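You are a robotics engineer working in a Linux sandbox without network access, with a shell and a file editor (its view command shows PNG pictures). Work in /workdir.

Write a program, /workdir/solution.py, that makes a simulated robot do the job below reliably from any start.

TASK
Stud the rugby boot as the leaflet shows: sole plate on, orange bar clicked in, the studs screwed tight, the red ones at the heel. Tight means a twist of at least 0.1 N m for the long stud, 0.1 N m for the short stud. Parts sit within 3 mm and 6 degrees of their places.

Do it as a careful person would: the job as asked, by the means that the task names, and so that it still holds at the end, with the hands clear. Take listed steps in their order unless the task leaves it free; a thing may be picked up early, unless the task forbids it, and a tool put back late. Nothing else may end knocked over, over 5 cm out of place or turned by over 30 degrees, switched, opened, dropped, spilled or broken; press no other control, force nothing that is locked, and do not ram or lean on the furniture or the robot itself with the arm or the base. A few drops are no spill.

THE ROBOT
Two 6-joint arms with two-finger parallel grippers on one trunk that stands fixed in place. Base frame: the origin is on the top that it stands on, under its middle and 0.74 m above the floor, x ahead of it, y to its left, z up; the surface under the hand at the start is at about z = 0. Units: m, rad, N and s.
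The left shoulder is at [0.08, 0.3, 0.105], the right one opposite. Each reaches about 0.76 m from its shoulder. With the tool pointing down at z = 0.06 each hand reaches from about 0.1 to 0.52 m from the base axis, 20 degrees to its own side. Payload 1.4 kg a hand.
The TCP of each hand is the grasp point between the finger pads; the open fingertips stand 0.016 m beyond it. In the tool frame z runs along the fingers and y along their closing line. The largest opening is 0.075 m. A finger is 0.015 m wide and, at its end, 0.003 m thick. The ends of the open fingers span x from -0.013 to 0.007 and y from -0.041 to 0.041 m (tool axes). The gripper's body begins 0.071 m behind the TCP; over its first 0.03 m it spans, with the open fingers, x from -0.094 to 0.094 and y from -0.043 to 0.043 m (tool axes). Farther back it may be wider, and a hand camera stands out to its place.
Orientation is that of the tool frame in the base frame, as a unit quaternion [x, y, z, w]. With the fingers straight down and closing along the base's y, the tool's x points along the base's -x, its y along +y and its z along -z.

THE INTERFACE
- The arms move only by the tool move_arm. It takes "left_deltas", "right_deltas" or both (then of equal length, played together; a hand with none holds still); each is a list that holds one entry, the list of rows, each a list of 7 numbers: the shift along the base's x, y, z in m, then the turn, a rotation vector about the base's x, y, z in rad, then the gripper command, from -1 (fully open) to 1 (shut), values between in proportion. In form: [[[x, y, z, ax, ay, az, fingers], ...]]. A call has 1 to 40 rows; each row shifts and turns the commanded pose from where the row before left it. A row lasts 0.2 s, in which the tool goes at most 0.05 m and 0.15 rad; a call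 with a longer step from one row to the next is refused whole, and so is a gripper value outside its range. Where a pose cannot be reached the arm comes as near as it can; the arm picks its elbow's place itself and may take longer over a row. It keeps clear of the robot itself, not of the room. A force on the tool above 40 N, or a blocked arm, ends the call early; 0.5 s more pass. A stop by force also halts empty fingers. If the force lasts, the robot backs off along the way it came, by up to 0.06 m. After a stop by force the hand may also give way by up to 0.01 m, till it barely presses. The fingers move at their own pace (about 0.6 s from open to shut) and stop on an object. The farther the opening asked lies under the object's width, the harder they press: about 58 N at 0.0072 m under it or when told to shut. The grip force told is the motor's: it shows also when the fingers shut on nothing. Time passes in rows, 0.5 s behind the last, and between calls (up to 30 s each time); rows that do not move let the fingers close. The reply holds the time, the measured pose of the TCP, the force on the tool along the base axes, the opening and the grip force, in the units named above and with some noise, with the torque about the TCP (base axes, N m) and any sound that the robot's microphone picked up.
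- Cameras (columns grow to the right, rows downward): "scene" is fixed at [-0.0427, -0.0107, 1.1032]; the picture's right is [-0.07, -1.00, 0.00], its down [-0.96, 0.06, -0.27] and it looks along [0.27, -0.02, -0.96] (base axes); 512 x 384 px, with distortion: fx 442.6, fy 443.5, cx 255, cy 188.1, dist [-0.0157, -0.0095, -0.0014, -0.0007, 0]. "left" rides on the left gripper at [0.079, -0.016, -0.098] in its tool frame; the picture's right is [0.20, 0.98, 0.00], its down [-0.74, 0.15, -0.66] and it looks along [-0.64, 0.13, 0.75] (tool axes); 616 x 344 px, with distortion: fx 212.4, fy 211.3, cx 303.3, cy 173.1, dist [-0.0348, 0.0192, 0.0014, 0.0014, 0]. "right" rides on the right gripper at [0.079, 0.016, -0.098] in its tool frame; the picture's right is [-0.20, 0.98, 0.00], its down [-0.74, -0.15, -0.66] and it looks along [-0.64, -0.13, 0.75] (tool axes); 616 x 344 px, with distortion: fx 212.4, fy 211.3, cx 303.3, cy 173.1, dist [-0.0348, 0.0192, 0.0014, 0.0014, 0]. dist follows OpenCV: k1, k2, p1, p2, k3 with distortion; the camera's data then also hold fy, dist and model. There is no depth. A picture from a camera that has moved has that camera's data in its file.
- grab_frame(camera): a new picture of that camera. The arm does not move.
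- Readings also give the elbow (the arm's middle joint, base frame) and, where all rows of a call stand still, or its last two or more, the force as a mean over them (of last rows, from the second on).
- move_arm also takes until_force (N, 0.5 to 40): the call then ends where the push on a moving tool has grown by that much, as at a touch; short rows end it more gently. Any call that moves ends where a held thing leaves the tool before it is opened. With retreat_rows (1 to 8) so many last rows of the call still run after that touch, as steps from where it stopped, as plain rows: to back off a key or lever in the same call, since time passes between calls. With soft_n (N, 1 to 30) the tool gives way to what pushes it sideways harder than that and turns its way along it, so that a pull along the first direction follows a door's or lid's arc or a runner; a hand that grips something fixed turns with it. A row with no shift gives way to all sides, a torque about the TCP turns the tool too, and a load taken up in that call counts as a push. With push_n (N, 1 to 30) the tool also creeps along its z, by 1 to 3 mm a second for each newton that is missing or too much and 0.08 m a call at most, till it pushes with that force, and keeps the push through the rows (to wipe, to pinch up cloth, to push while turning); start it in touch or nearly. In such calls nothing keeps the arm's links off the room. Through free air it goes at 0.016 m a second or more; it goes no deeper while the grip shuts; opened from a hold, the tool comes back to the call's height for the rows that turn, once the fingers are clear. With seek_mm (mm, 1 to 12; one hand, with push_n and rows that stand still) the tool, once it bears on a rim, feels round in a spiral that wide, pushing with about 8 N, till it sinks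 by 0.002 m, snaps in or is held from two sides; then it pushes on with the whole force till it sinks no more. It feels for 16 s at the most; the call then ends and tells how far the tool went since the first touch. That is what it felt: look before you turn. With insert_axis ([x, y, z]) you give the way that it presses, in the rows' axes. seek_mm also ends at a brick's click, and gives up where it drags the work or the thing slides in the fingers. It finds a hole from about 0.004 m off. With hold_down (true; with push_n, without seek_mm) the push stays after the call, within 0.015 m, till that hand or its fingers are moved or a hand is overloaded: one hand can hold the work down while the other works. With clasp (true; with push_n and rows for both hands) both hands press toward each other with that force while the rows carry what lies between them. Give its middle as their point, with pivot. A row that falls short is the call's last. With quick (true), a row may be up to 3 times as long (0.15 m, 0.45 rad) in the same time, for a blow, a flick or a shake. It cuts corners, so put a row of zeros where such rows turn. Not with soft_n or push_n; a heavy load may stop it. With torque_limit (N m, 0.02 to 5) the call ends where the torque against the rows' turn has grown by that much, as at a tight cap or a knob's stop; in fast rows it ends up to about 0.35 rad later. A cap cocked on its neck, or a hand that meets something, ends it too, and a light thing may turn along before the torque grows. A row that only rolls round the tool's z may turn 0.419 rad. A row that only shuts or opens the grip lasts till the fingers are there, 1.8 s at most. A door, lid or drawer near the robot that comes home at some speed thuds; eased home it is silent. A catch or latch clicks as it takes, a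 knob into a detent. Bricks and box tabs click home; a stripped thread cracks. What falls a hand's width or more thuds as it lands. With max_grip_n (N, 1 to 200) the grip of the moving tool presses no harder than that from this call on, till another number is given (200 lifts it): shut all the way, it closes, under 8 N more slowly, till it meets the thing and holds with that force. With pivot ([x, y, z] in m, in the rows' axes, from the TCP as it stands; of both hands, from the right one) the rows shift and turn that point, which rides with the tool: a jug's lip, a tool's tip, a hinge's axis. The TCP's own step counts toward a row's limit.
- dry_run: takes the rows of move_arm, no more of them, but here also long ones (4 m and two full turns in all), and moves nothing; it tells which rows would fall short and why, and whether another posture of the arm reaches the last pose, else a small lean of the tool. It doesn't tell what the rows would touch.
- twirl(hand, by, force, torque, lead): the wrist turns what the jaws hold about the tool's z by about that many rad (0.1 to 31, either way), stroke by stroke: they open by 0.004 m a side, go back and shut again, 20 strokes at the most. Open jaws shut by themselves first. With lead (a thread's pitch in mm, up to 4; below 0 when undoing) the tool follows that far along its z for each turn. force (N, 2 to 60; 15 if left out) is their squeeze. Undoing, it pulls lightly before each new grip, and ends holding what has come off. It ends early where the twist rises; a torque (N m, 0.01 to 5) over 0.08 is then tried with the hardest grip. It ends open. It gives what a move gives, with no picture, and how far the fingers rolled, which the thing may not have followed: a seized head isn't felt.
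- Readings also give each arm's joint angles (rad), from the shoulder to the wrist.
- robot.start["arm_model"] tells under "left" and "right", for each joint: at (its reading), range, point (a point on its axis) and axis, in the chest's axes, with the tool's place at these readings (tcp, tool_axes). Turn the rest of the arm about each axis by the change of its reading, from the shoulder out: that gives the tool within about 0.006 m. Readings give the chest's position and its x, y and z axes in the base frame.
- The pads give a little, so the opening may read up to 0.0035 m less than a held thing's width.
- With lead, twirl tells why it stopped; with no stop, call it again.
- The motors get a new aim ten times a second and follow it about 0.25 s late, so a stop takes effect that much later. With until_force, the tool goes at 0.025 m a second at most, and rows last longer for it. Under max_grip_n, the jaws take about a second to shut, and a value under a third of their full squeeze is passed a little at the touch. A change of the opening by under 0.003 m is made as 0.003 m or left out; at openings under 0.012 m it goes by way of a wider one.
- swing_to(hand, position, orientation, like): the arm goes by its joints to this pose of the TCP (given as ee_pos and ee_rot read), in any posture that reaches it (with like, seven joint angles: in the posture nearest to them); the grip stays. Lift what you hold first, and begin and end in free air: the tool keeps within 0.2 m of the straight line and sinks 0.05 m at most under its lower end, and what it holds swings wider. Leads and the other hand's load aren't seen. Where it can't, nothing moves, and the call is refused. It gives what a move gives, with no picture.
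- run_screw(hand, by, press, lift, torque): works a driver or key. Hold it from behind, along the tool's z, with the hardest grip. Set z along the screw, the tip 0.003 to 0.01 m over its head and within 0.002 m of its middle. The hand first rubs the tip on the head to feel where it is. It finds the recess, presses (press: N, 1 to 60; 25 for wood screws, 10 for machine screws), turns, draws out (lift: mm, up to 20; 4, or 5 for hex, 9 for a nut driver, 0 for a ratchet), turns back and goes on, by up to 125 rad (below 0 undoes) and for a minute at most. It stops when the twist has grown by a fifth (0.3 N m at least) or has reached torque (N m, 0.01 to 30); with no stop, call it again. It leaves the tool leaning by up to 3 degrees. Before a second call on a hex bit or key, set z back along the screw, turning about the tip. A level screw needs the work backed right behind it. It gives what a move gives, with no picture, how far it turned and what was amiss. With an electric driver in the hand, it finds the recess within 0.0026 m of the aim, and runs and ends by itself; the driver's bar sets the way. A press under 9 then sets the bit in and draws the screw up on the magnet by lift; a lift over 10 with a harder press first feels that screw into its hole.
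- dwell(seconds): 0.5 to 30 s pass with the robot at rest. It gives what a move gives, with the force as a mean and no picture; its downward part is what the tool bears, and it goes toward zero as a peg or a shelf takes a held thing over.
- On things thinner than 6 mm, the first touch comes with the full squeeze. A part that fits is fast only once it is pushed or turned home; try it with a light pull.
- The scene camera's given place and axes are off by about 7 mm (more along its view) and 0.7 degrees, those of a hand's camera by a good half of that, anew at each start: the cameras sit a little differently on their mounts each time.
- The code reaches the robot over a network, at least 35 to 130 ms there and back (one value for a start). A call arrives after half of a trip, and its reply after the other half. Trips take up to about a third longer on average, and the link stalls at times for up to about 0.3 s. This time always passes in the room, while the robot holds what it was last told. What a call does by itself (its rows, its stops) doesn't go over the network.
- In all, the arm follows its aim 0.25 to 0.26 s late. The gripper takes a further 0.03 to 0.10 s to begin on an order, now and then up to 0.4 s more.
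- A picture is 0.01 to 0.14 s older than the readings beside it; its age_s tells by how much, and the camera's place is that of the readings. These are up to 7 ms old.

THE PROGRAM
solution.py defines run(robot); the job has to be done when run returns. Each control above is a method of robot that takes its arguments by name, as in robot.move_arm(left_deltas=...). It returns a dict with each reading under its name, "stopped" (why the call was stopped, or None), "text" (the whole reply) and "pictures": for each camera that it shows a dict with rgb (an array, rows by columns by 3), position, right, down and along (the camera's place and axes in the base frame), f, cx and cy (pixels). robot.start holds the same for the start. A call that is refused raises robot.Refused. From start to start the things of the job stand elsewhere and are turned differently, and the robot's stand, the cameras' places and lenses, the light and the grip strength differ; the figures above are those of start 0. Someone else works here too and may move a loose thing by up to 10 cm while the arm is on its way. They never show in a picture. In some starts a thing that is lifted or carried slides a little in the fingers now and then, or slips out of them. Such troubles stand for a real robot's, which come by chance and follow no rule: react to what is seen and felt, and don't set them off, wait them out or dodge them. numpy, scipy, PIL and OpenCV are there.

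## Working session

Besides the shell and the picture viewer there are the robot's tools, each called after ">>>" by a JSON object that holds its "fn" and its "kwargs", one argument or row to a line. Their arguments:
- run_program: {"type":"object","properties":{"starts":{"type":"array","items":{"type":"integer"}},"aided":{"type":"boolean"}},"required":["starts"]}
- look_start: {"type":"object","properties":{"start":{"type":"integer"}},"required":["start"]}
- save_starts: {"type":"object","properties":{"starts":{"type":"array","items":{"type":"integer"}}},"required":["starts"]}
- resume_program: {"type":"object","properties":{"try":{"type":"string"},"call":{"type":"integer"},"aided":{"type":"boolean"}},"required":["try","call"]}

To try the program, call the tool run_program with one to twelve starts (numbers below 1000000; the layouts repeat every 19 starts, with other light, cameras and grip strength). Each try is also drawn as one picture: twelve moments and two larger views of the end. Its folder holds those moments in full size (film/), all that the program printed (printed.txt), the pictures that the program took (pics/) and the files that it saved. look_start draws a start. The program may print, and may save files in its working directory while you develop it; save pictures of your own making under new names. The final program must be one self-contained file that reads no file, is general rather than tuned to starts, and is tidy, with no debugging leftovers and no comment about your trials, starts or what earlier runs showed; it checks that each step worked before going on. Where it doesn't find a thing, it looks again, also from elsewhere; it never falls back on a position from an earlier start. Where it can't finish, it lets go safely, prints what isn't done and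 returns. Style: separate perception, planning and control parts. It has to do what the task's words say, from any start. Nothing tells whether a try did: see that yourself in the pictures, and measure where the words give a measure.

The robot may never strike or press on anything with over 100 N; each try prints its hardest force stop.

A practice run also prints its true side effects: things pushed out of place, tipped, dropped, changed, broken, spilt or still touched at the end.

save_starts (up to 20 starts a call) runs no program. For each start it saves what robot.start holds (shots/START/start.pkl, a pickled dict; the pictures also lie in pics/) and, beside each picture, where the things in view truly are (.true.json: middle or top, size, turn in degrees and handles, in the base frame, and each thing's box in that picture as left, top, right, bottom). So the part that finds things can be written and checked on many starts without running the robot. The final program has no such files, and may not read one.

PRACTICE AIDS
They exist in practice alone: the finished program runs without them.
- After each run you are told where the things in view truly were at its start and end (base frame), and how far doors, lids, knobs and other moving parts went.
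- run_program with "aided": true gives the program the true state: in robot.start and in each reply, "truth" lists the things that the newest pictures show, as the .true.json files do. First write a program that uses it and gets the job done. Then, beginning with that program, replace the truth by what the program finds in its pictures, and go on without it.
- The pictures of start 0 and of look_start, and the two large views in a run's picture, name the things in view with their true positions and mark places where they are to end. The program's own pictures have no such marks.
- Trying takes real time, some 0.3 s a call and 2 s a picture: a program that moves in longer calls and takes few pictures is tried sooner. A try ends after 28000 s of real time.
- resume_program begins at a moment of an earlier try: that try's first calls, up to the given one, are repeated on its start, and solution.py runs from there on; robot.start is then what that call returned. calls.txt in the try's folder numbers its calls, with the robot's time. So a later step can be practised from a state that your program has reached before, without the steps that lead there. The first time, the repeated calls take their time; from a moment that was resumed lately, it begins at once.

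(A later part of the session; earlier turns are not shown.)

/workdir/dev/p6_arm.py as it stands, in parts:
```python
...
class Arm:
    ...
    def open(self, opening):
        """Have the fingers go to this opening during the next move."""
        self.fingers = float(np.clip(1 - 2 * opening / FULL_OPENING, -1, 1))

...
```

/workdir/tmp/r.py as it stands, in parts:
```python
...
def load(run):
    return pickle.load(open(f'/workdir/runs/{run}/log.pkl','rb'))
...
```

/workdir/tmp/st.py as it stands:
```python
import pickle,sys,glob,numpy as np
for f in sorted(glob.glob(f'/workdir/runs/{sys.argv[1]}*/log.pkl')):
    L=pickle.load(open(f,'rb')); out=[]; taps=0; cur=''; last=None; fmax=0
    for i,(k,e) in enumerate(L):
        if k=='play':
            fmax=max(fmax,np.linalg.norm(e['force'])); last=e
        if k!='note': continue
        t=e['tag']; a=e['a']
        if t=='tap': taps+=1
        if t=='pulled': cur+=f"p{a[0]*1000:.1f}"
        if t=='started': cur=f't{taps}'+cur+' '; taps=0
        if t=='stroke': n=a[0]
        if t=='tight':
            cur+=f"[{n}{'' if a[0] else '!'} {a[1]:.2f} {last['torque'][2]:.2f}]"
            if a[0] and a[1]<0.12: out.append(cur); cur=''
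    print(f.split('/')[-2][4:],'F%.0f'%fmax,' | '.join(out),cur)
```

```bash
cd /workdir; python tmp/n.py 041_start59 | cut -c1-220; python tmp/n.py 041_start74 | awk '$1>560' | grep -v "ready" | cut -c1-220
```

```text
== 041_start59
92 plan: plate[734, -157, 17] y-111 t0 s0 R m0.09 45>45 ST [359, 69]  || [735, -157, 15] y-112 t0
109 at part: plate[734, -157, 17] y-111 t0 s0 0.1 [-0.1,0.2,0.3]  || [735, -157, 15] y-112 t0
111 gripped: 46.4  || [738, -157, 15] y-112 t0
138 plan: plate[361, 146, 4] y-60 t0 s0 R m0.02 20>20 ST [356, 75]  || [362, 145, 3] y-60 t0
163 at part: plate[361, 147, 4] y-60 t0 s0 0.6 [0.7,-0.0,-0.1]  || [362, 145, 3] y-61 t0
165 gripped: 46.4  || [364, 147, 3] y-62 t0
178 plan: plate[376, 144, 4] y-81 t0 s0 L m0.02 20>20 ST [348, 71]  || [378, 144, 3] y-81 t0
204 at part: plate[376, 144, 4] y-81 t0 s0 0.6 [0.4,-0.6,0.3]  || [378, 144, 3] y-81 t0
204 gripped: 47.0  || [378, 150, 3] y-81 t0
206 trouble: it slipped from the fingers  || [378, 150, 3] y-81 t0
214 overview: plate  || [378, 150, 3] y-81 t0
267 plan: plate[376, 149, 4] y-80 t0 s0 R m0.05 35>35  || [378, 150, 3] y-81 t0
295 at part: plate[376, 150, 4] y-80 t0 s0 3.0 [-3.2,-3.3,-1.6]  || [378, 151, 3] y-81 t0
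296 gripped: 43.7  || [375, 149, 3] y-80 t0
301 trouble: it slipped from the fingers  || [394, 155, 3] y-82 t0
311 overview: plate  || [394, 155, 3] y-82 t0
363 plan: plate[393, 154, 4] y-81 t0 s0 R m0.02 20>20 ST [356, 75]  || [394, 155, 3] y-82 t0
389 at part: plate[392, 154, 3] y-81 t0 s0 0.3 [0.7,-0.6,0.3]  || [394, 155, 3] y-82 t0
391 gripped: 46.4  || [396, 157, 3] y-83 t0
397 trouble: it slipped from the fingers  || [374, 128, 3] y-79 t0
407 overview: plate  || [374, 128, 3] y-79 t0
458 plan: plate[372, 127, 4] y-79 t0 s0 R m0.00 20>20 ST [348, 71]  || [374, 128, 3] y-79 t0
484 at part: plate[372, 127, 3] y-79 t0 s0 0.9 [-0.3,-0.7,2.5]  || [374, 127, 3] y-79 t0
485 gripped: 46.4  || [371, 127, 3] y-80 t0
496 plan: plate[362, 143, 2] y-70 t1 s0 None  || [361, 143, 3] y-71 t0
496 trouble: there is no way to grip the sole plate  || [361, 143, 3] y-71 t0
514 plan: plate[362, 143, 3] y-70 t1 s0 None  || [361, 143, 3] y-71 t0
514 trouble: there is no way to grip the sole plate  || [361, 143, 3] y-71 t0
== 041_start74
584 stroke: 35 [-1.4,-0.1,-0.1] 16.1 436.2 True  || [342, 155, 150] y-173 t0
585 tight: True 646.7  || [342, 155, 150] y-175 t0
595 plan: long[138, -256, 8] y-42 t100 s49 R m0.33 -20>-20 ST [185, -359]  || [130, -255, 9] y-43 t100
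604 trouble: the arm does not reach there  || [130, -255, 9] y-43 t100
614 plan: long[139, -256, 8] y-43 t100 s50 R m0.19 -10>-10 ST [185, -356]  || [130, -255, 9] y-43 t100
621 trouble: the arm does not reach there  || [130, -255, 9] y-43 t100
632 plan: long[139, -256, 8] y-43 t100 s53 L m0.12 50>50 ST [223, 221]  || [130, -255, 9] y-43 t100
649 trouble: the arm does not reach there  || [130, -255, 9] y-43 t100
667 plan: long[139, -256, 8] y-42 t100 s55 R m0.10 -20>-20 ST [188, -361]  || [130, -255, 9] y-43 t100
676 trouble: the arm does not reach there  || [130, -255, 9] y-43 t100
686 plan: long[139, -256, 8] y-42 t100 s54 R m0.09 -5>-5 ST [186, -401]  || [130, -255, 9] y-43 t100
693 trouble: the arm does not reach there  || [130, -255, 9] y-43 t100
695 worse: the arm does not reach there  || [130, -255, 9] y-43 t100
```

```bash
cd /workdir; for s in 60 63 66 68 70 71 72 64 67 69; do python tmp/n.py 041_start$s trouble worse gone "not there" overview | cut -c1-170; done; python tmp/st.py 041
```

```text
== 041_start60
== 041_start63
190 trouble: there is no way to grip the red stud  || [347, -228, 22] y-90 t0
614 trouble: the arm does not reach there  || [146, -289, 9] y-117 t100
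2165 not there: short [157.5,-345.0,12.0]  || [191, -381, 9] y-42 t90
2165 overview: short  || [191, -381, 9] y-42 t90
== 041_start66
106 trouble: it slipped from the fingers  || [445, 284, 9] y-51 t3
113 overview: plate  || [445, 284, 9] y-51 t3
== 041_start68
108 trouble: it slipped from the fingers  || [253, 441, 15] y-20 t0
115 overview: plate  || [253, 441, 15] y-20 t0
191 trouble: the sole plate does not sit right in the fingers  || [366, 104, 188] y-88 t3
876 not there: long [365.0,-157.5,12.0]  || [391, 205, 150] y139 t0
876 overview: long  || [391, 205, 150] y139 t0
1279 trouble: the stud's thread does not catch  || [342, 202, 171] y-90 t0
1992 trouble: the stud's thread does not catch  || [407, 54, 170] y-55 t37
== 041_start70
934 not there: short [405.0,-275.0,12.0]  || [391, 105, 150] y-171 t0
1961 overview: short  || [388, -97, 148] y-143 t0
== 041_start71
1279 not there: short [405.0,-357.5,12.0]  || [444, -294, 9] y8 t106
2004 overview: short  || [388, -197, 148] y-143 t0
2117 trouble: stopped in row 3 (right hand): the force on the tool passed its limit at 40 N (the readings are from after the stop); the commanded pose is now the measured
== 041_start72
112 trouble: the sole plate does not sit right in the fingers  || [411, 118, 182] y-79 t20
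== 041_start64
299 gone: long[186, 226, 8] y65 t100 s45  || [202, 305, 9] y75 t100
302 not there: long [186.2,225.8,8.1]  || [202, 305, 9] y75 t100
694 overview: long  || [493, 222, 150] y-141 t0
== 041_start67
876 trouble: the stud does not get tight  || [391, 105, 150] y50 t0
== 041_start69
118 trouble: it slipped from the fingers  || [306, 257, 15] y-31 t0
127 overview: plate  || [306, 257, 15] y-31 t0
start59 F16  
start60 F17  t4t2t4t2t2t2p0.5 [35 0.98 -0.08]p0.2 [35 0.58 -0.06]p1.2 [35 0.27 -0.14]p0.5 [35 0.33 0.37]p0.6 [35 0.39 0.00]p0.4 [34 1.20 0.40]
start63 F20  t3t2t2t2t2t2p1.0 [34 1.20 0.38]p1.5 [35 0.28 -0.11]p1.2 [35! 0.24 0.36][35 0.17 0.46]p1.6 [35 0.37 0.02]p1.5 [35 0.42 0.38]p0.8 [35 0.27 0.00]
start64 F19  t4t3t2t6t2t9p1.1 [35 0.31 0.39]p1.2 [35 0.19 0.42]p16.5p-0.2 [35 0.53 -0.10]p1.8 [34 0.83 -0.15]p1.0 [35 0.50 -0.06]p0.8 [34 0.98 -0.16]
start66 F15  t3t2t3t2t3t40p0.4 [34 1.20 0.38]p2.5 [35 0.92 0.00]p0.6 [35 1.05 0.47]p2.6 [35 0.90 -0.03]p2.2 [35 0.77 -0.01]p2.0 [35 0.76 -0.03]
start67 F16  t2t2t3t4t11t29p8.6p9.5p10.3p7.7p2.1 [35 0.53 -0.01]p1.4 [34 1.05 0.37]p0.9 [35 0.49 -0.14]p0.4 [35 0.39 -0.12]p0.2 [35 0.67 -0.12]p0.0 [34 1.01 -0.13]
start68 F20  t2t3t2t62t63t24p14.9p1.7 [35 0.43 0.44]p23.1p25.9p22.7p2.1 [35 0.86 -0.17]p7.8p10.9p6.5p0.9 [35 0.49 -0.01]p1.4 [35 1.21 0.40]p0.9 [35 1.10 0.46]p1.1 [35 0.74 -0.02]
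start69 F16  t2t2t2t10t3t2p1.0 [35 0.86 0.45]p0.4 [36 0.31 0.42]p1.0 [35 0.82 -0.15]p1.5 [35 0.27 -0.16]p1.4 [35 0.74 -0.08]p0.8 [35 0.34 -0.12]
start70 F15  t2t2t2t2t5t2p1.2 [35 0.40 -0.06]p1.4 [35 0.90 -0.08]p1.2 [35 0.37 0.03]p1.1 [35 0.82 -0.05]p0.9 [35 0.98 0.00]p0.4 [36 0.28 -0.02]
start71 F16 t2t2t2p1.3 [34 1.20 0.38]p1.5 [35 0.28 0.45]p1.1 [35 0.11 -0.01] | t2p0.5 [35! 0.45 0.35][36 0.06 -0.01] t3t2p1.1 [35 0.66 -0.03]p2.1 [35 0.26 0.39]
start72 F32  t2t3t4t10t2t6p3.1 [35 0.21 -0.11]p0.7 [35 0.78 -0.12]p1.3 [35 0.25 0.39]p6.0p-1.6 [35 0.40 0.41]p0.7 [35 0.28 -0.12]p2.1 [35 1.00 -0.07]
start74 F15  t2p0.2 [35 0.65 -0.17]
```

```bash
cd /workdir; cat tmp/pk.py; for s in 60 63 66 68 70 71 72 64 67 69 74; do python tmp/n.py 041_start$s | awk '$1<330 || $1=="=="' | grep -E "==|at part: plate|gripped: 4|in hand: plate|trouble|plate off" | cut -c1-200; done
```

```text
# usage: pk.py run t0 t1 name : tip corner vs planned take and the thing's truth
import pickle,sys,numpy as np
np.set_printoptions(precision=1,suppress=True,linewidth=200)
L=pickle.load(open(f'/workdir/runs/{sys.argv[1]}/log.pkl','rb')); t0,t1=map(float,sys.argv[2:4])
for k,e in L:
    if k not in('play','note') or not t0<=e['clock']<=t1: continue
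    if k=='play':
        T=e['tool']; P=T[:3,3]+T[:3,:3]@(0.005,0,0.0168); ts=[t for t in e['truth'] if sys.argv[4] in t['name'] and 'rest' not in t['name']]; t=min(ts,key=lambda t:np.linalg.norm(t['centre']-P))
        print(f"{e['clock']:.1f} {e['hand'][0]} n{len(e['aims'])} tip {P*1000} truth {np.array(t['centre'])*1000} y{t['yaw']:.0f} t{t['tilt']} op {e['opening']*1000:.1f} F {np.array(e['force'])} aim-q {np.round((e['aim']-e['q'])*1000).astype(int)} {str(e['stopped'] or '')[:50]}")
    else: print('   ',e['tag'])
== 041_start60
102 at part: plate[316, 370, 17] y-4 t0 s0 0.7 [-0.4,0.4,0.3]  || [325, 363, 15] y-4 t0
104 gripped: 43.7  || [325, 362, 15] y-4 t0
111 in hand: plate T[-0.5, -0.8, -0.6][1.0, 1.8, -0.3] 0.8  || [367, 52, 190] y-90 t2
125 plate off: [0.5,0.6,-0.5] [-0.6,-0.6,-0.6,-0.4,-0.5,-0.4] True  || [366, 50, 140] y-90 t0
== 041_start63
105 at part: plate[346, 273, 17] y-0 t0 s0 0.9 [0.3,0.3,-1.3]  || [347, 271, 15] y0 t0
107 gripped: 43.9  || [348, 271, 15] y1 t0
114 in hand: plate T[0.2, 0.1, -4.6][5.6, -0.4, 0.8] 0.9  || [367, 2, 185] y-89 t4
126 plate off: [1.2,-0.2,-0.5] [-0.6,-0.6,-0.5,-0.5,-0.5,-0.4] True  || [366, 0, 140] y-90 t0
190 trouble: there is no way to grip the red stud  || [347, -228, 22] y-90 t0
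== 041_start66
98 at part: plate[285, 403, 17] y-7 t0 s0 1.1 [0.1,0.3,0.1]  || [291, 404, 15] y-7 t0
99 gripped: 43.9  || [291, 403, 15] y-6 t0
106 trouble: it slipped from the fingers  || [445, 284, 9] y-51 t3
178 at part: plate[441, 280, 10] y-51 t4 s0 0.8 [-0.7,-0.7,0.4]  || [445, 284, 9] y-51 t3
180 gripped: 43.5  || [445, 283, 9] y-50 t4
185 in hand: plate T[-0.4, 0.1, -1.9][2.0, 2.3, 0.6] 0.8  || [367, 54, 189] y-89 t3
198 plate off: [1.3,0.2,-0.3] [-0.6,-0.4,-0.5,-0.1,-0.3,-0.1] True  || [367, 50, 140] y-90 t0
== 041_start68
104 at part: plate[257, 444, 17] y-21 t0 s0 1.1 [-1.4,-0.9,-0.2]  || [256, 443, 15] y-21 t0
106 gripped: 44.0  || [255, 440, 15] y-20 t0
108 trouble: it slipped from the fingers  || [253, 441, 15] y-20 t0
182 at part: plate[255, 443, 15] y-20 t1 s0 0.4 [0.0,-0.6,0.1]  || [253, 441, 15] y-20 t0
184 gripped: 43.1  || [253, 440, 15] y-19 t0
191 in hand: plate T[-27.8, 1.1, 38.5][-140.0, 0.0, -0.0] None T[369.1, 149.0, 201.9][140.4, 0.3, -89.6] 0.5  || [366, 104, 188] y-88 t3
191 trouble: the sole plate does not sit right in the fingers  || [366, 104, 188] y-88 t3
229 at part: plate[255, 443, 16] y-18 t0 s0 0.9 [-0.6,-1.2,0.3]  || [253, 441, 15] y-18 t0
230 gripped: 43.4  || [252, 439, 15] y-17 t0
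237 in hand: plate T[-0.1, -0.1, 0.1][0.1, 3.5, 0.9] 0.7  || [365, 105, 190] y-89 t3
249 plate off: [1.1,1.1,-0.5] [-0.9,-0.9,-0.4,-0.3,-0.1,-0.1] True  || [367, 100, 140] y-90 t0
== 041_start70
101 at part: plate[471, 346, 17] y13 t0 s0 0.4 [0.1,0.3,-0.8]  || [471, 344, 15] y13 t0
103 gripped: 43.7  || [472, 345, 15] y14 t0
110 in hand: plate T[-2.6, 0.9, -11.0][13.5, 0.4, 1.6] 0.8  || [392, 40, 182] y-81 t17
123 plate off: [0.7,-0.0,-0.7] [-0.8,-0.6,-0.9,-0.5,-0.8,-0.5] True  || [366, 0, 140] y-90 t0
== 041_start71
104 at part: plate[413, 268, 17] y23 t0 s0 0.1 [0.3,0.2,-0.1]  || [408, 268, 15] y23 t0
106 gripped: 43.7  || [408, 268, 15] y23 t0
113 in hand: plate T[0.3, -0.6, -0.3][0.2, -1.4, -0.4] 0.7  || [368, -97, 189] y-89 t1
127 plate off: [1.6,0.9,0.3] [0.2,0.4,0.2,0.4,0.3,0.4] True  || [367, -100, 140] y-90 t0
== 041_start72
103 at part: plate[462, 460, 17] y-4 t0 s0 1.0 [-1.0,-0.3,0.4]  || [464, 459, 15] y-4 t0
105 gripped: 43.9  || [464, 459, 15] y-3 t0
112 in hand: plate T[-32.0, 1.1, 36.1][-146.5, 0.0, -0.0] None T[399.4, 155.5, 210.1][146.1, 6.8, -86.5] 0.5  || [411, 118, 182] y-79 t20
112 trouble: the sole plate does not sit right in the fingers  || [411, 118, 182] y-79 t20
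147 at part: plate[465, 465, 17] y0 t0 s0 0.1 [-0.3,-0.6,-1.2]  || [467, 464, 15] y0 t0
148 gripped: 43.8  || [467, 464, 15] y1 t0
155 in hand: plate T[0.2, 0.3, -7.3][8.2, 0.8, 0.8] 0.7  || [368, 104, 182] y-88 t8
168 plate off: [0.9,0.0,-0.8] [-1.1,-0.7,-1.1,-0.6,-1.0,-0.5] True  || [367, 100, 140] y-90 t0
== 041_start64
109 at part: plate[513, 453, 17] y-15 t0 s0 0.7 [-1.4,0.1,-0.5]  || [512, 452, 15] y-15 t0
110 gripped: 44.2  || [512, 451, 15] y-14 t0
142 at part: plate[359, 401, 17] y-59 t6 s0 1.1 [-1.4,0.1,-1.7]  || [357, 402, 15] y-59 t6
144 gripped: 43.8  || [357, 404, 15] y-57 t5
152 in hand: plate T[-1.2, 0.8, 0.3][-0.1, -1.5, 1.1] 0.9  || [401, 165, 193] y-134 t2
180 plate off: [0.7,-0.6,0.2] [-0.2,0.0,0.1,0.4,0.3,0.6] True  || [400, 165, 140] y-135 t0
== 041_start67
100 at part: plate[421, 370, 17] y28 t0 s0 0.6 [0.2,-0.6,-0.2]  || [418, 365, 15] y28 t0
102 gripped: 43.7  || [419, 365, 15] y28 t0
110 in hand: plate T[-0.6, 0.1, -2.2][2.7, -1.6, 0.5] 0.8  || [368, 4, 186] y-89 t2
122 plate off: [0.9,0.3,-0.5] [-0.5,-0.5,-0.6,-0.5,-0.6,-0.5] True  || [367, 0, 140] y-90 t0
== 041_start69
108 at part: plate[287, 282, 17] y-20 t0 s0 0.9 [-2.2,0.2,-0.9]  || [278, 281, 15] y-20 t0
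110 gripped: 45.6  || [277, 279, 15] y-20 t0
118 trouble: it slipped from the fingers  || [306, 257, 15] y-31 t0
192 at part: plate[315, 258, 16] y-31 t0 s0 0.2 [-0.4,0.1,-0.3]  || [306, 257, 15] y-31 t0
193 gripped: 44.2  || [305, 256, 15] y-30 t0
200 in hand: plate T[-2.3, 0.5, -14.0][17.4, 1.5, 0.9] 0.7  || [365, 3, 177] y-88 t15
217 plate off: [0.2,0.6,-0.6] [-0.9,-0.8,-0.6,-0.5,-0.4,-0.4] True  || [367, 0, 140] y-90 t0
== 041_start74
113 at part: plate[270, 418, 17] y14 t0 s0 0.8 [-0.8,-0.6,-0.0]  || [264, 414, 15] y14 t0
115 gripped: 45.1  || [264, 413, 15] y14 t0
122 in hand: plate T[0.2, -0.8, -1.1][1.5, 1.2, -0.4] 0.8  || [316, 51, 193] y-90 t3
136 plate off: [0.3,0.5,-0.2] [-0.4,-0.2,-0.3,0.0,-0.1,0.1] True  || [316, 50, 140] y-90 t0
```

```bash
cd /workdir; sed -n 1,200p dev/p1_plan.py; grep -n "PINCH\|TIP_CORNERS" dev/p0_geom.py
```

```text
# ======================================================================================
# Planning: room model and paths
# ======================================================================================

FULL_OPENING = 0.075
PINCH = np.array([-0.001, 0, 0.009])      # where the fingertips hold a small thing
TIP_CORNERS = np.array([(0.005, 0, 0.0168), (-0.0073, 0, 0.0118)])
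TIP_HEEL = np.array([-0.012, 0, 0.013])     # what meets the table first when the tool leans back
# Balls (x, y, z, radius) in the tool frame; a finger's y counts from its pad.
FINGER_BALLS = np.array([
    (0.004, 0.0015, 0.014, 0.002), (-0.005, 0.0015, 0.0105, 0.002), (0.003, 0.002, 0.003, 0.004),
    (-0.011, 0.002, 0.003, 0.004), (-0.020, 0.003, -0.005, 0.005), (0.002, 0.004, -0.010, 0.006),
    (-0.031, 0.004, -0.016, 0.006), (-0.001, 0.007, -0.025, 0.008), (-0.044, 0.006, -0.029, 0.008),
    (-0.003, 0.010, -0.045, 0.012), (-0.064, 0.009, -0.046, 0.010), (-0.092, 0.011, -0.062, 0.012),
    (-0.020, 0.008, -0.032, 0.011), (-0.035, 0.011, -0.052, 0.014)])
BODY_BALLS = np.array(
    [(x, y, -0.073, 0.016) for x in (-0.088, -0.06, -0.03, -0.004) for y in (-0.034, 0, 0.034)]
    + [(-0.044, 0, z, 0.035) for z in (-0.105, -0.14, -0.175)] + [(-0.09, 0, -0.098, 0.02)])


class Box:
    def __init__(self, T, low, high):
        low, high = np.array(low, float), np.array(high, float)
        self.T, self.half = T @ pose((low + high) / 2), (high - low) / 2

    def distance(self, points):
        d = np.abs((points - self.T[:3, 3]) @ self.T[:3, :3]) - self.half
        return norm(np.maximum(d, 0)) + np.minimum(d.max(-1), 0)


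class Balls:
    def __init__(self, centres, radii):
        self.centres, self.radii = np.reshape(centres, (-1, 3)), np.asarray(radii, float)

    def distance(self, points):
        flat = points.reshape(-1, 3)
        square = (flat ** 2).sum(1)[:, None] - 2 * flat @ self.centres.T + (self.centres ** 2).sum(1)
        return (np.sqrt(np.maximum(square, 0)) - self.radii).min(1).reshape(points.shape[:-1])


class Shape:
    """The arm as a set of balls, with its fingers at some opening and with what it carries."""

    def __init__(self, calibration, opening, load=()):
        self.calibration, self.chain, lens = calibration, calibration.chain, calibration.lens()[:3, 3]
        finger = FINGER_BALLS + (0, opening / 2, 0, 0)
        camera = [(lens[0] + 0.008, 1.1 * lens[1], lens[2] - 0.012, 0.018),
                  (0.05, 0.7 * lens[1], -0.117, 0.012), (0.02, 0.4 * lens[1], -0.12, 0.012)]
        self.tool = np.vstack([finger, finger * (1, -1, 1, 1), camera, BODY_BALLS, np.reshape(load, (-1, 4))])
        self.radii = np.r_[self.tool[:, 3], [0.04] * 3, [0.04] * 6, [0.045] * 5]
        self.margins = np.r_[0.001 + 0.06 * norm(self.tool[:, :3] - PINCH), [0.015] * 14]
        self.hand = len(self.tool) + 3

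    def balls(self, q):
        points, neck, T = self.chain.frames(q + self.calibration.bend(q, 0, self.calibration.values))
        shoulder, elbow, knuckle, wrist = (points[:, k, None] for k in range(4))
        tool = self.tool[:, :3] @ T[:, :3, :3].transpose(0, 2, 1) + T[:, None, :3, 3]
        motor = wrist + np.array([0.035, 0.07])[:, None] * neck[:, None, :, 0]
        up = np.cross(knuckle - elbow, neck[:, None, :, 1]) / self.chain.fore
        share = np.linspace(0, 1, 6)[:, None]
        fore = elbow + share * (knuckle - elbow) + 0.055 * np.minimum(4 * share, 1 - share) * up
        upper = shoulder + share[1:] * (elbow - shoulder)
        return apply(twist(self.calibration.values[4]), np.concatenate([tool, motor, knuckle, fore, upper], axis=1))

    def gaps(self, q, obstacles):
        """For each joint vector, each ball's gap to the table, the obstacles and the arm's own shoulder."""
        q = np.atleast_2d(q)
        balls = self.balls(q)
        gap = np.min([balls[..., 2]] + [obstacle.distance(balls) for obstacle in obstacles], axis=0)
        hand, foot = balls[:, :self.hand], self.chain.base * (1, 1, 0)
        elbow = self.chain.frames(q)[0][:, 1, None]
        for a, b, radius in ((foot, self.chain.base, 0.066), (self.chain.base, elbow, 0.055)):
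            share = np.clip(((hand - a) * (b - a)).sum(-1) / ((b - a) ** 2).sum(-1), 0, 1)
            gap[:, :self.hand] = np.minimum(gap[:, :self.hand], norm(hand - a - share[..., None] * (b - a)) - radius)
        return gap - self.radii

    def clearance(self, q, obstacles):
        return self.gaps(q, obstacles).min(1)

    def ease(self, tools, obstacles, rises=(0, 0.04)):
        """How freely the arm takes these poses and those above them: not at all at 0, with room to spare at 1."""
        q = np.array([self.calibration.motors(pose(rise * Z) @ tools) for rise in rises])
        ease = np.minimum(self.chain.slack(q).min(0) / 0.1, 1.5)
        for level in q:
            hopeful = np.flatnonzero(ease > 0)
            for first in range(0, len(hopeful), 200):
                some = hopeful[first:first + 200]
                ease[some] = np.minimum(ease[some], (self.gaps(level[some], obstacles) / self.margins).min(1))
        return ease


JOINT_WEIGHT = np.array([0.4, 0.4, 0.35, 0.25, 0.17, 0.1])      # tool travel (m) for one rad


def joint_line(a, b, step=0.012):
    count = max(1, int(np.ceil(norm((b - a) * JOINT_WEIGHT) / step)))
    return a + (b - a) * np.arange(1, count + 1)[:, None] / count


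def find_path(shape, start, goal, obstacles, margin=0.02):
    """Corner points of a free joint path (RRT-Connect, then shortened), or None."""
    chain, rng = shape.chain, np.random.default_rng(0)
    ends = np.array([start, goal])
    room = shape.clearance(ends, obstacles) - 0.002

    def free(a, b):
        line = joint_line(a, b)
        needed = (room + 0.25 * norm((line[:, None] - ends) * JOINT_WEIGHT)).min(1)
        ok = shape.clearance(line, obstacles) >= np.minimum(needed, margin)
        return len(line) if ok.all() else int(np.argmin(ok)), line

    def joined(a, b):
        count, line = free(a, b)
        return count == len(line)

    def grow(tree, target):
        near = int(np.argmin(norm((np.array([q for q, _ in tree]) - target) * JOINT_WEIGHT)))
        count, line = free(tree[near][0], target)
        if count:
            tree.append((line[count - 1] if count == len(line) else line[(count - 1) * 2 // 3], near))
        return count > 0, count == len(line)

    def branch(tree):
        nodes, k = [], len(tree) - 1
        while k is not None:
            nodes.append(tree[k][0])
            k = tree[k][1]
        return nodes

    if joined(start, goal):
        return [goal]
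    trees = [[(start, None)], [(goal, None)]]
    for attempt in range(1200):
        spread = np.array([0.2, 0.4, 0.4, 0.4, 0.3, 0.3]) * min(0.5 + attempt / 100, 2)
        sample = start + rng.random() * (goal - start) + rng.normal(size=6) * spread - [0, 0.15, 0.15, 0, 0, 0]
        sample = np.clip(sample, np.maximum(chain.low + 0.04, [-9, -0.9, 0.45, -9, -1.2, -9]),
                         np.minimum(chain.high - 0.04, [9, 9, 9, 9, 1.2, 9]))
        first, second = trees[attempt % 2], trees[1 - attempt % 2]
        if grow(first, sample)[0] and grow(second, first[-1][0])[1]:
            path = branch(trees[0])[::-1] + branch(trees[1])[1:]
            break
    else:
        return None
    for _ in range(40):
        if len(path) < 3:
            break
        i, j = np.sort(rng.choice(len(path) - 1, 2, replace=False))
        a, b = (path[k] + rng.random() * (path[k + 1] - path[k]) for k in (i, j))
        if joined(a, b):
            path = path[:i + 1] + [a, b] + path[j + 1:]
    corners, k = [], 0
    while k < len(path) - 1:
        k = next((j for j in range(len(path) - 1, k + 1, -1) if joined(path[k], path[j])), k + 1)
        corners.append(path[k])
    return corners


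def paced(chain, corners, step):
    """Points along a joint path, a row apart; they come closer at its ends and corners."""
    path = []
    for a, b in zip(corners, corners[1:]):
        T = chain.forward(a + (b - a) * np.linspace(0, 1, 9)[:, None])
        moves = untwist(inv(T[:-1]) @ T[1:])
        rows = 8 * max(norm(moves[:, :3]).max(), norm(moves[:, 3:]).max() * min(0.27, step / 0.1)) / step
        pace = np.r_[0.5, np.ones(max(int(np.ceil(rows - 1.25)), 0)), 0.5, 0.25]
        path += list(a + (b - a) * (np.cumsum(pace) / pace.sum())[:, None])


def at(point, rotation, spot=PINCH):
    """The tool's pose with this rotation that brings `spot` (tool frame) to a point."""
    return pose(np.asarray(point) - rotation @ spot, rotation)


def lowest(tool):
    """The height of the fingertips' lowest point."""
    return apply(tool, [TIP_HEEL, *TIP_CORNERS])[:, 2].min()


def pinching(point, rotation):
    """The tool's pose with the fingertips reaching down to a point and their pinch straight above it."""
    T = at(point, rotation)
    return shifted(T, (point[2] - apply(T, TIP_CORNERS)[:, 2].min()) * Z)


def between(A, B, step, spot=PINCH):
    """Tool poses from A to B that take `spot` along a straight line."""
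    a, b, turn = apply(A, spot), apply(B, spot), rotvec(B[:3, :3] @ A[:3, :3].T)
    count = int(max(1, np.ceil(norm(b - a) / step), np.ceil(norm(turn) / min(6 * step, 0.13))))
    return np.array([at(a + (b - a) * s, rot(turn * s) @ A[:3, :3], spot) for s in np.arange(1, count + 1) / count])
```

```bash
cd /workdir; cat > tmp/pg.py <<'E'
# plate grips: lean, tip in plate frame (from seen), droop
import pickle,sys,glob,numpy as np
np.set_printoptions(precision=1,suppress=True,linewidth=200)
inv=np.linalg.inv
def lean(T): return np.degrees(np.arctan2(-T[2,0],-T[2,2]))
for pre in sys.argv[1:]:
  for f in sorted(glob.glob(f'/workdir/runs/{pre}*/log.pkl')):
    L=pickle.load(open(f,'rb')); cur=None; kind=None
    for k,e in L:
        if k!='note': continue
        t,a=e['tag'],e['a']
        if t=='plan': kind=a[0]['kind']; mv=a[1]
        if kind!='plate': continue
        if t=='at part': T=e['tools'][mv['hand']]; P=a[0]['T']; tip=(inv(P)@T@(0.005,0,0.0168,1))[:3]*1000; way=np.sign((inv(P)@T)[0,0]); cur=f"{f.split('/')[-2]:12s} {mv['hand'][0]} lean {lean(T):.0f} way {way:+.0f} tip {tip} fin {mv['final']}"
        if t=='gripped': cur+=f" op {a[0]*1000:.1f}"; t0=e['clock']
        if t=='in hand' and cur:
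            tr=[x for x in e['truth'] if x['name']=='sole plate']
            if a[2] is not None:
                D=inv(a[1])@a[2]; tip=(inv(a[2])@(0.005,0,0.0168,1))[:3]*1000
                cur+=f" | seen tip {tip} droop {np.degrees(np.arcsin(-D[2,0])):.1f} roll {np.degrees(np.arcsin(D[2,1])):.1f}"
            print(cur,'tilt',tr and tr[0]['tilt'],'lean now %.0f'%lean(a[3])); cur=None
        if t=='trouble' and cur: print(cur,'TROUBLE',a[0][:30],'after %.1f'%(e['clock']-t0)); cur=None
E
python tmp/pg.py 039 040 041
```

```text
039_start20  l lean 35 way -1 tip [-40.3  -1.3  -4.1] fin True op 43.5 | seen tip [-39.1  -0.6  -5. ] droop 0.0 roll -0.1 tilt 1 lean now 34
039_start23  l lean 30 way -1 tip [-41.5  -1.   -4.7] fin True op 43.4 | seen tip [-40.3  -0.7  -4.8] droop 0.7 roll -0.1 tilt 2 lean now 29
039_start24  l lean 25 way -1 tip [-42.2  -1.7  -3.3] fin True op 43.3 | seen tip [-41.4  -0.7  -3.5] droop 0.2 roll 0.3 tilt 1 lean now 24
039_start26  l lean 30 way +1 tip [-38.4  -2.7  -5.1] fin True op 43.1 | seen tip [-39.   -1.   -4.5] droop -0.0 roll 0.1 tilt 0 lean now 30
039_start27  r lean 25 way +1 tip [-36.3  -1.2  -5.3] fin True op 43.5 | seen tip [-38.1  -0.9  -4.8] droop 0.1 roll 0.1 tilt 1 lean now 24
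039_start31  r lean 30 way +1 tip [-37.7  -0.5  -4.6] fin True op 43.3 | seen tip [-38.6  -1.   -4.5] droop 0.0 roll -0.0 tilt 0 lean now 30
039_start35  l lean 30 way -1 tip [-40.6  -1.8  -3.5] fin True op 43.1 | seen tip [-40.   -0.6  -3.4] droop 0.0 roll -0.4 tilt 1 lean now 30
039_start36  l lean 25 way -1 tip [-41.9  -1.6  -5. ] fin True op 43.7 | seen tip [-41.2  -0.7  -5. ] droop 0.3 roll -0.3 tilt 1 lean now 25
039_start37  l lean 35 way -1 tip [-40.9  -2.5  -3.6] fin True op 43.2 | seen tip [-40.2  -0.8  -3.2] droop 0.1 roll -0.5 tilt 1 lean now 34
039_start38  l lean 30 way -1 tip [-41.3  -1.4  -3.5] fin True op 42.9 | seen tip [-40.3  -0.7  -2.7] droop 3.9 roll -0.3 tilt 5 lean now 29
039_start48  l lean 30 way -1 tip [-40.6  -0.7  -3.9] fin True op 42.8 | seen tip [-40.2  -0.7  -3.5] droop 0.1 roll 0.1 tilt 1 lean now 30
040_start21  r lean 40 way +1 tip [-39.6  -0.5  -3.9] fin True op 43.0 | seen tip [-41.2  -0.9  -4.3] droop 0.1 roll -0.3 tilt 2 lean now 39
040_start26  l lean 25 way -1 tip [-40.4   0.1  -2.2] fin False op 42.8 TROUBLE it slipped from the fingers after 4.2
040_start26  l lean -24 way -1 tip [-47.7  -0.6  -4.1] fin True op 45.4 TROUBLE it slipped from the fingers after 1.6
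040_start40  r lean 46 way +1 tip [-42.5   0.3  -3.6] fin True op 42.9 | seen tip [-42.4  -0.7  -4. ] droop 0.1 roll -0.2 tilt 1 lean now 44
040_start41  l lean 30 way -1 tip [-42.3  -1.   -4.6] fin True op 43.7 | seen tip [-41.6  -0.6  -3.3] droop 6.3 roll -0.1 tilt 7 lean now 30
040_start44  l lean 35 way -1 tip [-39.3  -1.6  -2.5] fin True op 42.9 | seen tip [-39.1  -1.   -2.1] droop 7.3 roll -0.3 tilt 8 lean now 34
040_start47  l lean 25 way -1 tip [-42.   -1.1  -4.2] fin True op 43.7 | seen tip [-40.1  -1.   -3.7] droop 8.4 roll -0.3 tilt 9 lean now 24
040_start48  l lean 30 way -1 tip [-40.9   0.3  -3.6] fin True op 43.3 | seen tip [-40.7  -0.5  -4.3] droop -0.2 roll -0.1 tilt 1 lean now 30
041_start59  l lean 19 way -1 tip [ 65.5 -35.   -4.1] fin False op 47.0 TROUBLE it slipped from the fingers after 1.8
041_start59  r lean 35 way +1 tip [-36.8  -4.8  -6.1] fin True op 43.7 TROUBLE it slipped from the fingers after 4.3
041_start59  r lean 19 way +1 tip [ 66.  -34.6  -4.2] fin False op 46.4 TROUBLE it slipped from the fingers after 6.3
041_start59  r lean 19 way +1 tip [ 65.8 -35.7  -1.9] fin False op 46.4 TROUBLE there is no way to grip the so after 11.3
041_start60  l lean 22 way -1 tip [-43.   -1.   -4.1] fin True op 43.7 | seen tip [-42.4  -0.6  -4.2] droop 1.0 roll 1.8 tilt 2 lean now 25
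041_start63  l lean 27 way -1 tip [-41.4  -0.7  -5.8] fin True op 43.9 | seen tip [-40.9  -0.6  -5. ] droop 5.6 roll -0.4 tilt 4 lean now 29
041_start64  l lean 31 way +1 tip [-40.6  -2.8  -6. ] fin True op 43.8 | seen tip [-39.9  -1.   -6.1] droop -0.1 roll -1.5 tilt 2 lean now 35
041_start66  l lean 23 way -1 tip [-42.4  -1.1  -4.3] fin True op 43.9 TROUBLE it slipped from the fingers after 6.5
041_start66  l lean 26 way -1 tip [-41.5  -2.5  -4.1] fin True op 43.5 | seen tip [-41.1  -0.8  -3.7] droop 2.0 roll 2.3 tilt 3 lean now 29
041_start67  l lean 28 way -1 tip [-41.7  -1.5  -4.7] fin True op 43.7 | seen tip [-40.8  -0.7  -4.7] droop 2.7 roll -1.6 tilt 2 lean now 29
041_start68  l lean 29 way -1 tip [-42.4  -3.1  -4.7] fin True op 44.0 TROUBLE it slipped from the fingers after 2.3
041_start68  l lean 40 way -1 tip [-39.4  -2.2  -4.3] fin True op 43.1 tilt 3 lean now 40
041_start68  l lean 40 way -1 tip [-39.8  -3.1  -4.2] fin True op 43.4 | seen tip [-39.7  -0.6  -4.6] droop 0.1 roll 3.5 tilt 3 lean now 40
041_start69  l lean -4 way -1 tip [-48.6  -1.9  -5. ] fin False op 45.6 TROUBLE it slipped from the fingers after 8.0
041_start69  l lean 27 way -1 tip [-42.2  -1.6  -4.7] fin True op 44.2 | seen tip [-40.9  -0.7  -3.5] droop 17.4 roll 1.5 tilt 15 lean now 30
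041_start70  l lean 28 way -1 tip [-41.4  -0.8  -5.3] fin True op 43.7 | seen tip [-38.7  -0.9  -3.6] droop 13.5 roll 0.4 tilt 17 lean now 25
041_start71  l lean 38 way -1 tip [-39.5  -0.8  -4.6] fin True op 43.7 | seen tip [-40.   -0.7  -4.5] droop 0.2 roll -1.4 tilt 1 lean now 39
041_start72  l lean 33 way -1 tip [-41.6  -1.6  -4.1] fin True op 43.9 tilt 20 lean now 34
041_start72  l lean 34 way -1 tip [-41.   -1.9  -5.7] fin True op 43.8 | seen tip [-40.5  -0.8  -4.2] droop 8.2 roll 0.8 tilt 8 lean now 34
041_start74  l lean 11 way -1 tip [-45.3  -1.8  -4.2] fin True op 45.1 | seen tip [-45.6  -0.7  -4.7] droop 1.5 roll 1.2 tilt 3 lean now 15
```

```bash
cd /workdir; cat tmp/pl.py; python tmp/pl.py 041_start74 590 700 | cut -c1-260 | head -60
```

```text
# usage: pl.py run t0 t1 : plays in a time window
import pickle,sys,numpy as np
np.set_printoptions(precision=3, suppress=True, linewidth=200)
L=pickle.load(open(f'/workdir/runs/{sys.argv[1]}/log.pkl','rb')); a,b=map(float,sys.argv[2:4])
for k,e in L[1:]:
    if a<=e['clock']<=b:
        if k=='play': print(f"{e['clock']:.1f} {e['hand'][0]} n{len(e['aims'])} q",e['q'],'aim-q',((e['aims'][-1] if len(e['aims']) else e['aim'])-e['q']),'tcp',(e['tool'][:3,3]*1000).round(1),'op %.4f'%e['opening'],'F',np.round(e['force'],0),e['stopped'] or '',e['text'][:200])
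        elif k=='note': print(f"{e['clock']:.1f} --",e['tag'])
        else: print(f"{e['clock']:.1f} view",e['hand'])
591.7 l n13 q [ 0.688 -0.515  1.517  1.285  0.022  0.017] aim-q [ 0.019  0.001 -0.035  0.032 -0.015 -0.031] tcp [229.5 438.6 320.8] op 0.0280 F [ 2. -1. -4.]  
595.3 r n13 q [ 0.016 -0.194  2.318  1.333  0.121 -0.36 ] aim-q [-0.003 -0.001  0.012  0.008  0.008 -0.011] tcp [ 163.5 -265.3   67.6] op 0.0749 F [ 0. -1.  2.]  
595.3 view right
595.3 -- plan
599.7 r n0 q [ 0.016 -0.194  2.32   1.333  0.121 -0.36 ] aim-q [-0.003 -0.001  0.011  0.008  0.008 -0.011] tcp [ 163.1 -265.3   67.4] op 0.0325 F [ 1. -1.  2.]  
601.7 r n3 q [-0.002 -0.239  2.412  1.316  0.166 -0.442] aim-q [-0.02  -0.019  0.029 -0.006  0.023 -0.02 ] tcp [ 143.3 -256.2   58.3] op 0.0325 F [0. 0. 0.]  
601.7 view right
604.1 r n3 q [-0.002 -0.241  2.412  1.316  0.166 -0.442] aim-q [-0.016  0.084  0.128 -0.161  0.026 -0.022] tcp [ 143.3 -256.2   58.4] op 0.0325 F [ 0.  1. -0.] the arm does not reach there 
604.1 -- trouble
604.9 r n0 q [-0.002 -0.239  2.412  1.312  0.168 -0.442] aim-q [-0.     0.    -0.     0.004 -0.002 -0.   ] tcp [ 144.  -255.9   58. ] op 0.0444 F [1. 0. 0.]  
606.5 r n4 q [-0.003 -0.288  2.281  1.484  0.167 -0.442] aim-q [ 0.001 -0.01  -0.019  0.016  0.    -0.   ] tcp [ 145.1 -256.1   97.1] op 0.0444 F [-1.  0. -3.]  
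610.1 r n13 q [-0.703 -0.517  1.514  1.298 -0.003  0.007] aim-q [-0.004  0.006 -0.032 -0.007 -0.007  0.005] tcp [ 223.7 -443.8  332. ] op 0.0444 F [ 2.  1. -4.]  
614.0 r n14 q [-0.051  0.003  2.278  1.353  0.149 -0.286] aim-q [ 0.01   0.008  0.011  0.005  0.014 -0.016] tcp [ 165.  -270.9   58.2] op 0.0749 F [ 2. -2.  2.]  
614.0 view right
614.0 -- plan
618.0 r n0 q [-0.049  0.007  2.279  1.353  0.15  -0.291] aim-q [ 0.008  0.004  0.01   0.004  0.013 -0.011] tcp [ 164.5 -270.3   57.8] op 0.0325 F [-0. -2.  2.]  
621.1 r n9 q [ 0.157 -0.202  2.363  1.388  0.012 -0.892] aim-q [ 0.033 -0.045  0.034  0.024 -0.03  -0.098] tcp [ 145.  -252.    61.4] op 0.0325 F [-3.  1.  0.] the arm does not reach there 
621.1 -- trouble
622.2 r n0 q [ 0.159 -0.202  2.363  1.388  0.012 -0.892] aim-q [-0.002 -0.     0.    -0.002  0.     0.011] tcp [ 144.9 -251.8   61.3] op 0.0444 F [-1. -1. -0.]  
624.0 r n5 q [ 0.159 -0.243  2.231  1.51   0.014 -0.892] aim-q [ 0.    -0.009 -0.02   0.014 -0.002  0.   ] tcp [ 156.2 -249.6   95.8] op 0.0444 F [-1. -2. -3.]  
627.7 r n13 q [-0.717 -0.508  1.51   1.3   -0.009  0.01 ] aim-q [ 0.01   0.    -0.03  -0.008 -0.001  0.001] tcp [ 222.3 -448.1  331.4] op 0.0444 F [ 1.  2. -4.]  
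631.7 r n14 q [-0.047  0.003  2.285  1.34   0.15  -0.291] aim-q [ 0.007  0.004  0.006  0.016  0.014 -0.011] tcp [ 165.4 -270.1   55.9] op 0.0749 F [-1. -2.  2.]  
631.7 view right
631.7 -- plan
638.6 r n14 q [-0.695 -0.517  1.513  1.288 -0.005 -0.007] aim-q [-0.004  0.012 -0.04   0.005  0.001  0.012] tcp [ 226.7 -443.4  334.1] op 0.0749 F [ 2.  2. -6.]  
649.4 l n41 q [-1.257  0.887  0.911  0.843 -0.826 -0.773] aim-q [-0.013  0.034 -0.019  0.024 -0.022 -0.036] tcp [ 148.8 -250.1   61.5] op 0.0399 F [-0.  0.  0.] the arm does not reach there 
649.4 -- trouble
650.4 l n0 q [-1.257  0.887  0.911  0.843 -0.826 -0.773] aim-q [-0.001  0.001  0.    -0.002 -0.    -0.002] tcp [ 148.6 -250.1   61.6] op 0.0522 F [ 1. -0.  1.]  
652.0 l n4 q [-1.25   0.886  0.718  1.026 -0.826 -0.778] aim-q [ 0.006  0.033 -0.031  0.02   0.    -0.014] tcp [ 148.3 -248.2  110.8] op 0.0522 F [-6. 13. -4.]  
663.0 l n42 q [ 0.7   -0.503  1.504  1.314  0.003  0.009] aim-q [ 0.007 -0.005  0.016  0.007  0.003  0.008] tcp [227.4 436.7 318.3] op 0.0522 F [ 2. -1.  5.]  
666.8 r n14 q [-0.047  0.007  2.279  1.342  0.154 -0.295] aim-q [ 0.005  0.004  0.003  0.017  0.012 -0.005] tcp [ 166.9 -269.3   56.5] op 0.0749 F [ 1. -2.  2.]  
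666.8 view right
666.8 -- plan
670.9 r n0 q [-0.045  0.007  2.281  1.342  0.154 -0.297] aim-q [ 0.003  0.004  0.001  0.017  0.011 -0.003] tcp [ 166.3 -269.    56.3] op 0.0315 F [ 1. -1.  2.]  
673.8 r n9 q [-0.023 -0.206  2.417  1.312  0.176 -0.438] aim-q [ 0.005 -0.018  0.008  0.002  0.013 -0.014] tcp [ 142.2 -257.    55.5] op 0.0315 F [ 3. -2.  2.]  
673.8 view right
676.2 r n3 q [-0.024 -0.206  2.417  1.312  0.176 -0.438] aim-q [ 0.008  0.057  0.097 -0.149  0.006 -0.018] tcp [ 142.2 -257.1   55.5] op 0.0315 F [-0.  0.  0.] the arm does not reach there 
676.2 -- trouble
677.2 r n0 q [-0.024 -0.206  2.417  1.307  0.18  -0.44 ] aim-q [ 0.001  0.     0.     0.005 -0.004  0.002] tcp [ 143.4 -256.4   55. ] op 0.0437 F [ 0.  0. -1.]  
678.8 r n4 q [-0.026 -0.262  2.286  1.485  0.18  -0.44 ] aim-q [ 0.002 -0.006 -0.018  0.01   0.    -0.   ] tcp [ 144.8 -256.6   95.3] op 0.0437 F [-0. -0. -3.]  
682.4 r n13 q [-0.691 -0.503  1.492  1.311 -0.005 -0.005] aim-q [-0.013 -0.005 -0.012 -0.019 -0.002  0.015] tcp [ 226.2 -442.2  334.4] op 0.0437 F [-0.  2. -5.]  
686.3 r n14 q [-0.044 -0.007  2.288  1.346  0.152 -0.297] aim-q [-0.002  0.016  0.007  0.006  0.008 -0.002] tcp [ 163.7 -269.1   57.3] op 0.0745 F [ 1. -1.  2.]  
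686.3 view right
686.3 -- plan
690.2 r n0 q [-0.044 -0.005  2.29   1.346  0.152 -0.297] aim-q [-0.002  0.014  0.005  0.006  0.008 -0.002] tcp [ 163.2 -269.1   57. ] op 0.0318 F [ 0. -1.  2.]  
693.3 r n9 q [ 0.316 -0.239  2.357  1.365 -0.052 -0.787] aim-q [ 0.072 -0.047  0.035  0.028 -0.054 -0.117] tcp [ 145.2 -250.3   62.3] op 0.0318 F [-0. -0.  1.] the arm does not reach there 
693.3 -- trouble
694.3 r n0 q [ 0.316 -0.239  2.357  1.365 -0.052 -0.787] aim-q [-0.    -0.     0.002 -0.002 -0.     0.005] tcp [ 145.2 -250.3   62.3] op 0.0441 F [ 1.  0. -0.]  
695.3 r n4 q [ 0.316 -0.255  2.313  1.421 -0.052 -0.787] aim-q [ 0.    -0.029 -0.108  0.106 -0.     0.   ] tcp [ 145.9 -250.1   75.3] op 0.0441 F [ 0. -1. -4.] the arm does not reach there right hand out of reach, approached as far as the arm can: row 2 (row 2
695.3 -- worse
699.3 r n14 q [-0.695 -0.494  1.475  1.312 -0.    -0.002] aim-q [-0.01  -0.015  0.01  -0.022  0.006  0.012] tcp [ 227.6 -443.4  338.4] op 0.0441 F [ 1.  2. -4.]  
```

```bash
cd /workdir; python tmp/n.py 039_start36 plan "at part" trouble | cut -c1-160 | sed -n 1,16p; python - <<'E'
import pickle,glob,numpy as np
np.set_printoptions(precision=2,suppress=True,linewidth=200)
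seen=set()
for f in sorted(glob.glob('/workdir/runs/0[34]*/log.pkl')):
    try: L=pickle.load(open(f,'rb'))
    except Exception as e: continue
    for k,e in L:
        if k=='play' and 'reach' in (e.get('text') or ''):
            print(f.split('/')[-2],round(e['clock']),e['hand'],e['q'],e['text'][:420])
E
```

```text
== 039_start36
84 plan: plate[269, 416, 17] y14 t0 s0 L m0.25 5>5 ST [323, 314]  || [264, 414, 15] y14 t0
92 at part: plate[269, 416, 17] y14 t0 s0 0.6 [0.9,-0.8,-0.8]  || [264, 414, 15] y14 t0
105 plan: plate[365, 316, 4] y1 t0 s0 L m0.43 25>25  || [359, 313, 3] y1 t0
120 at part: plate[364, 316, 4] y1 t0 s0 0.7 [0.2,-0.5,-1.2]  || [359, 313, 3] y1 t0
149 plan: bar[81, 123, 7] y-89 t1 s100 L m0.49 -15>-15 ST [140, 89]  || [76, 125, 7] y-89 t0
160 at part: bar[81, 124, 7] y-89 t0 s99 0.3 [0.1,-0.8,0.4]  || [76, 125, 7] y-89 t0
174 plan: bar[140, 92, 7] y-104 t0 s72 L m1.42 30>30  || [136, 94, 7] y-105 t0
183 at part: bar[141, 93, 7] y-104 t0 s42 0.6 [0.1,-1.1,1.1]  || [136, 94, 7] y-105 t0
220 plan: long[409, -96, 8] y88 t100 s31 R m0.33 -5>-5 ST [187, 47]  || [405, -99, 9] y89 t100
229 at part: long[409, -96, 8] y89 t100 s39 0.4 [1.0,0.8,1.0]  || [405, -99, 9] y89 t100
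248 plan: long[185, 47, 8] y-118 t100 s38 L m0.81 -30>70  || [181, 50, 9] y-118 t100
268 at part: long[185, 47, 8] y-118 t100 s43 0.6 [-0.2,-2.8,1.3]  || [181, 50, 9] y-118 t100
575 plan: long[134, -256, 8] y-43 t100 s36 R m0.16 -20>-20 ST [144, -136]  || [130, -255, 9] y-43 t100
588 at part: long[133, -256, 8] y-40 t100 s43 1.5 [1.0,0.5,0.1]  || [131, -255, 9] y-36 t100
600 plan: long[139, -135, 8] y-54 t100 s49 R m0.64 -20>80  || [135, -134, 9] y-56 t100
041_start63 614 right [ 0.32 -0.07  2.4   1.22  0.09  0.57] right hand out of reach, approached as far as the arm can: row 3 (row 3: the arm would meet the robot's body; short by 0.009 m and 0.0 rad)
041_start74 695 right [ 0.32 -0.25  2.31  1.42 -0.05 -0.79] right hand out of reach, approached as far as the arm can: row 2 (row 2: the arm would meet the robot's body; short by 0.007 m and 0.0 rad)
```

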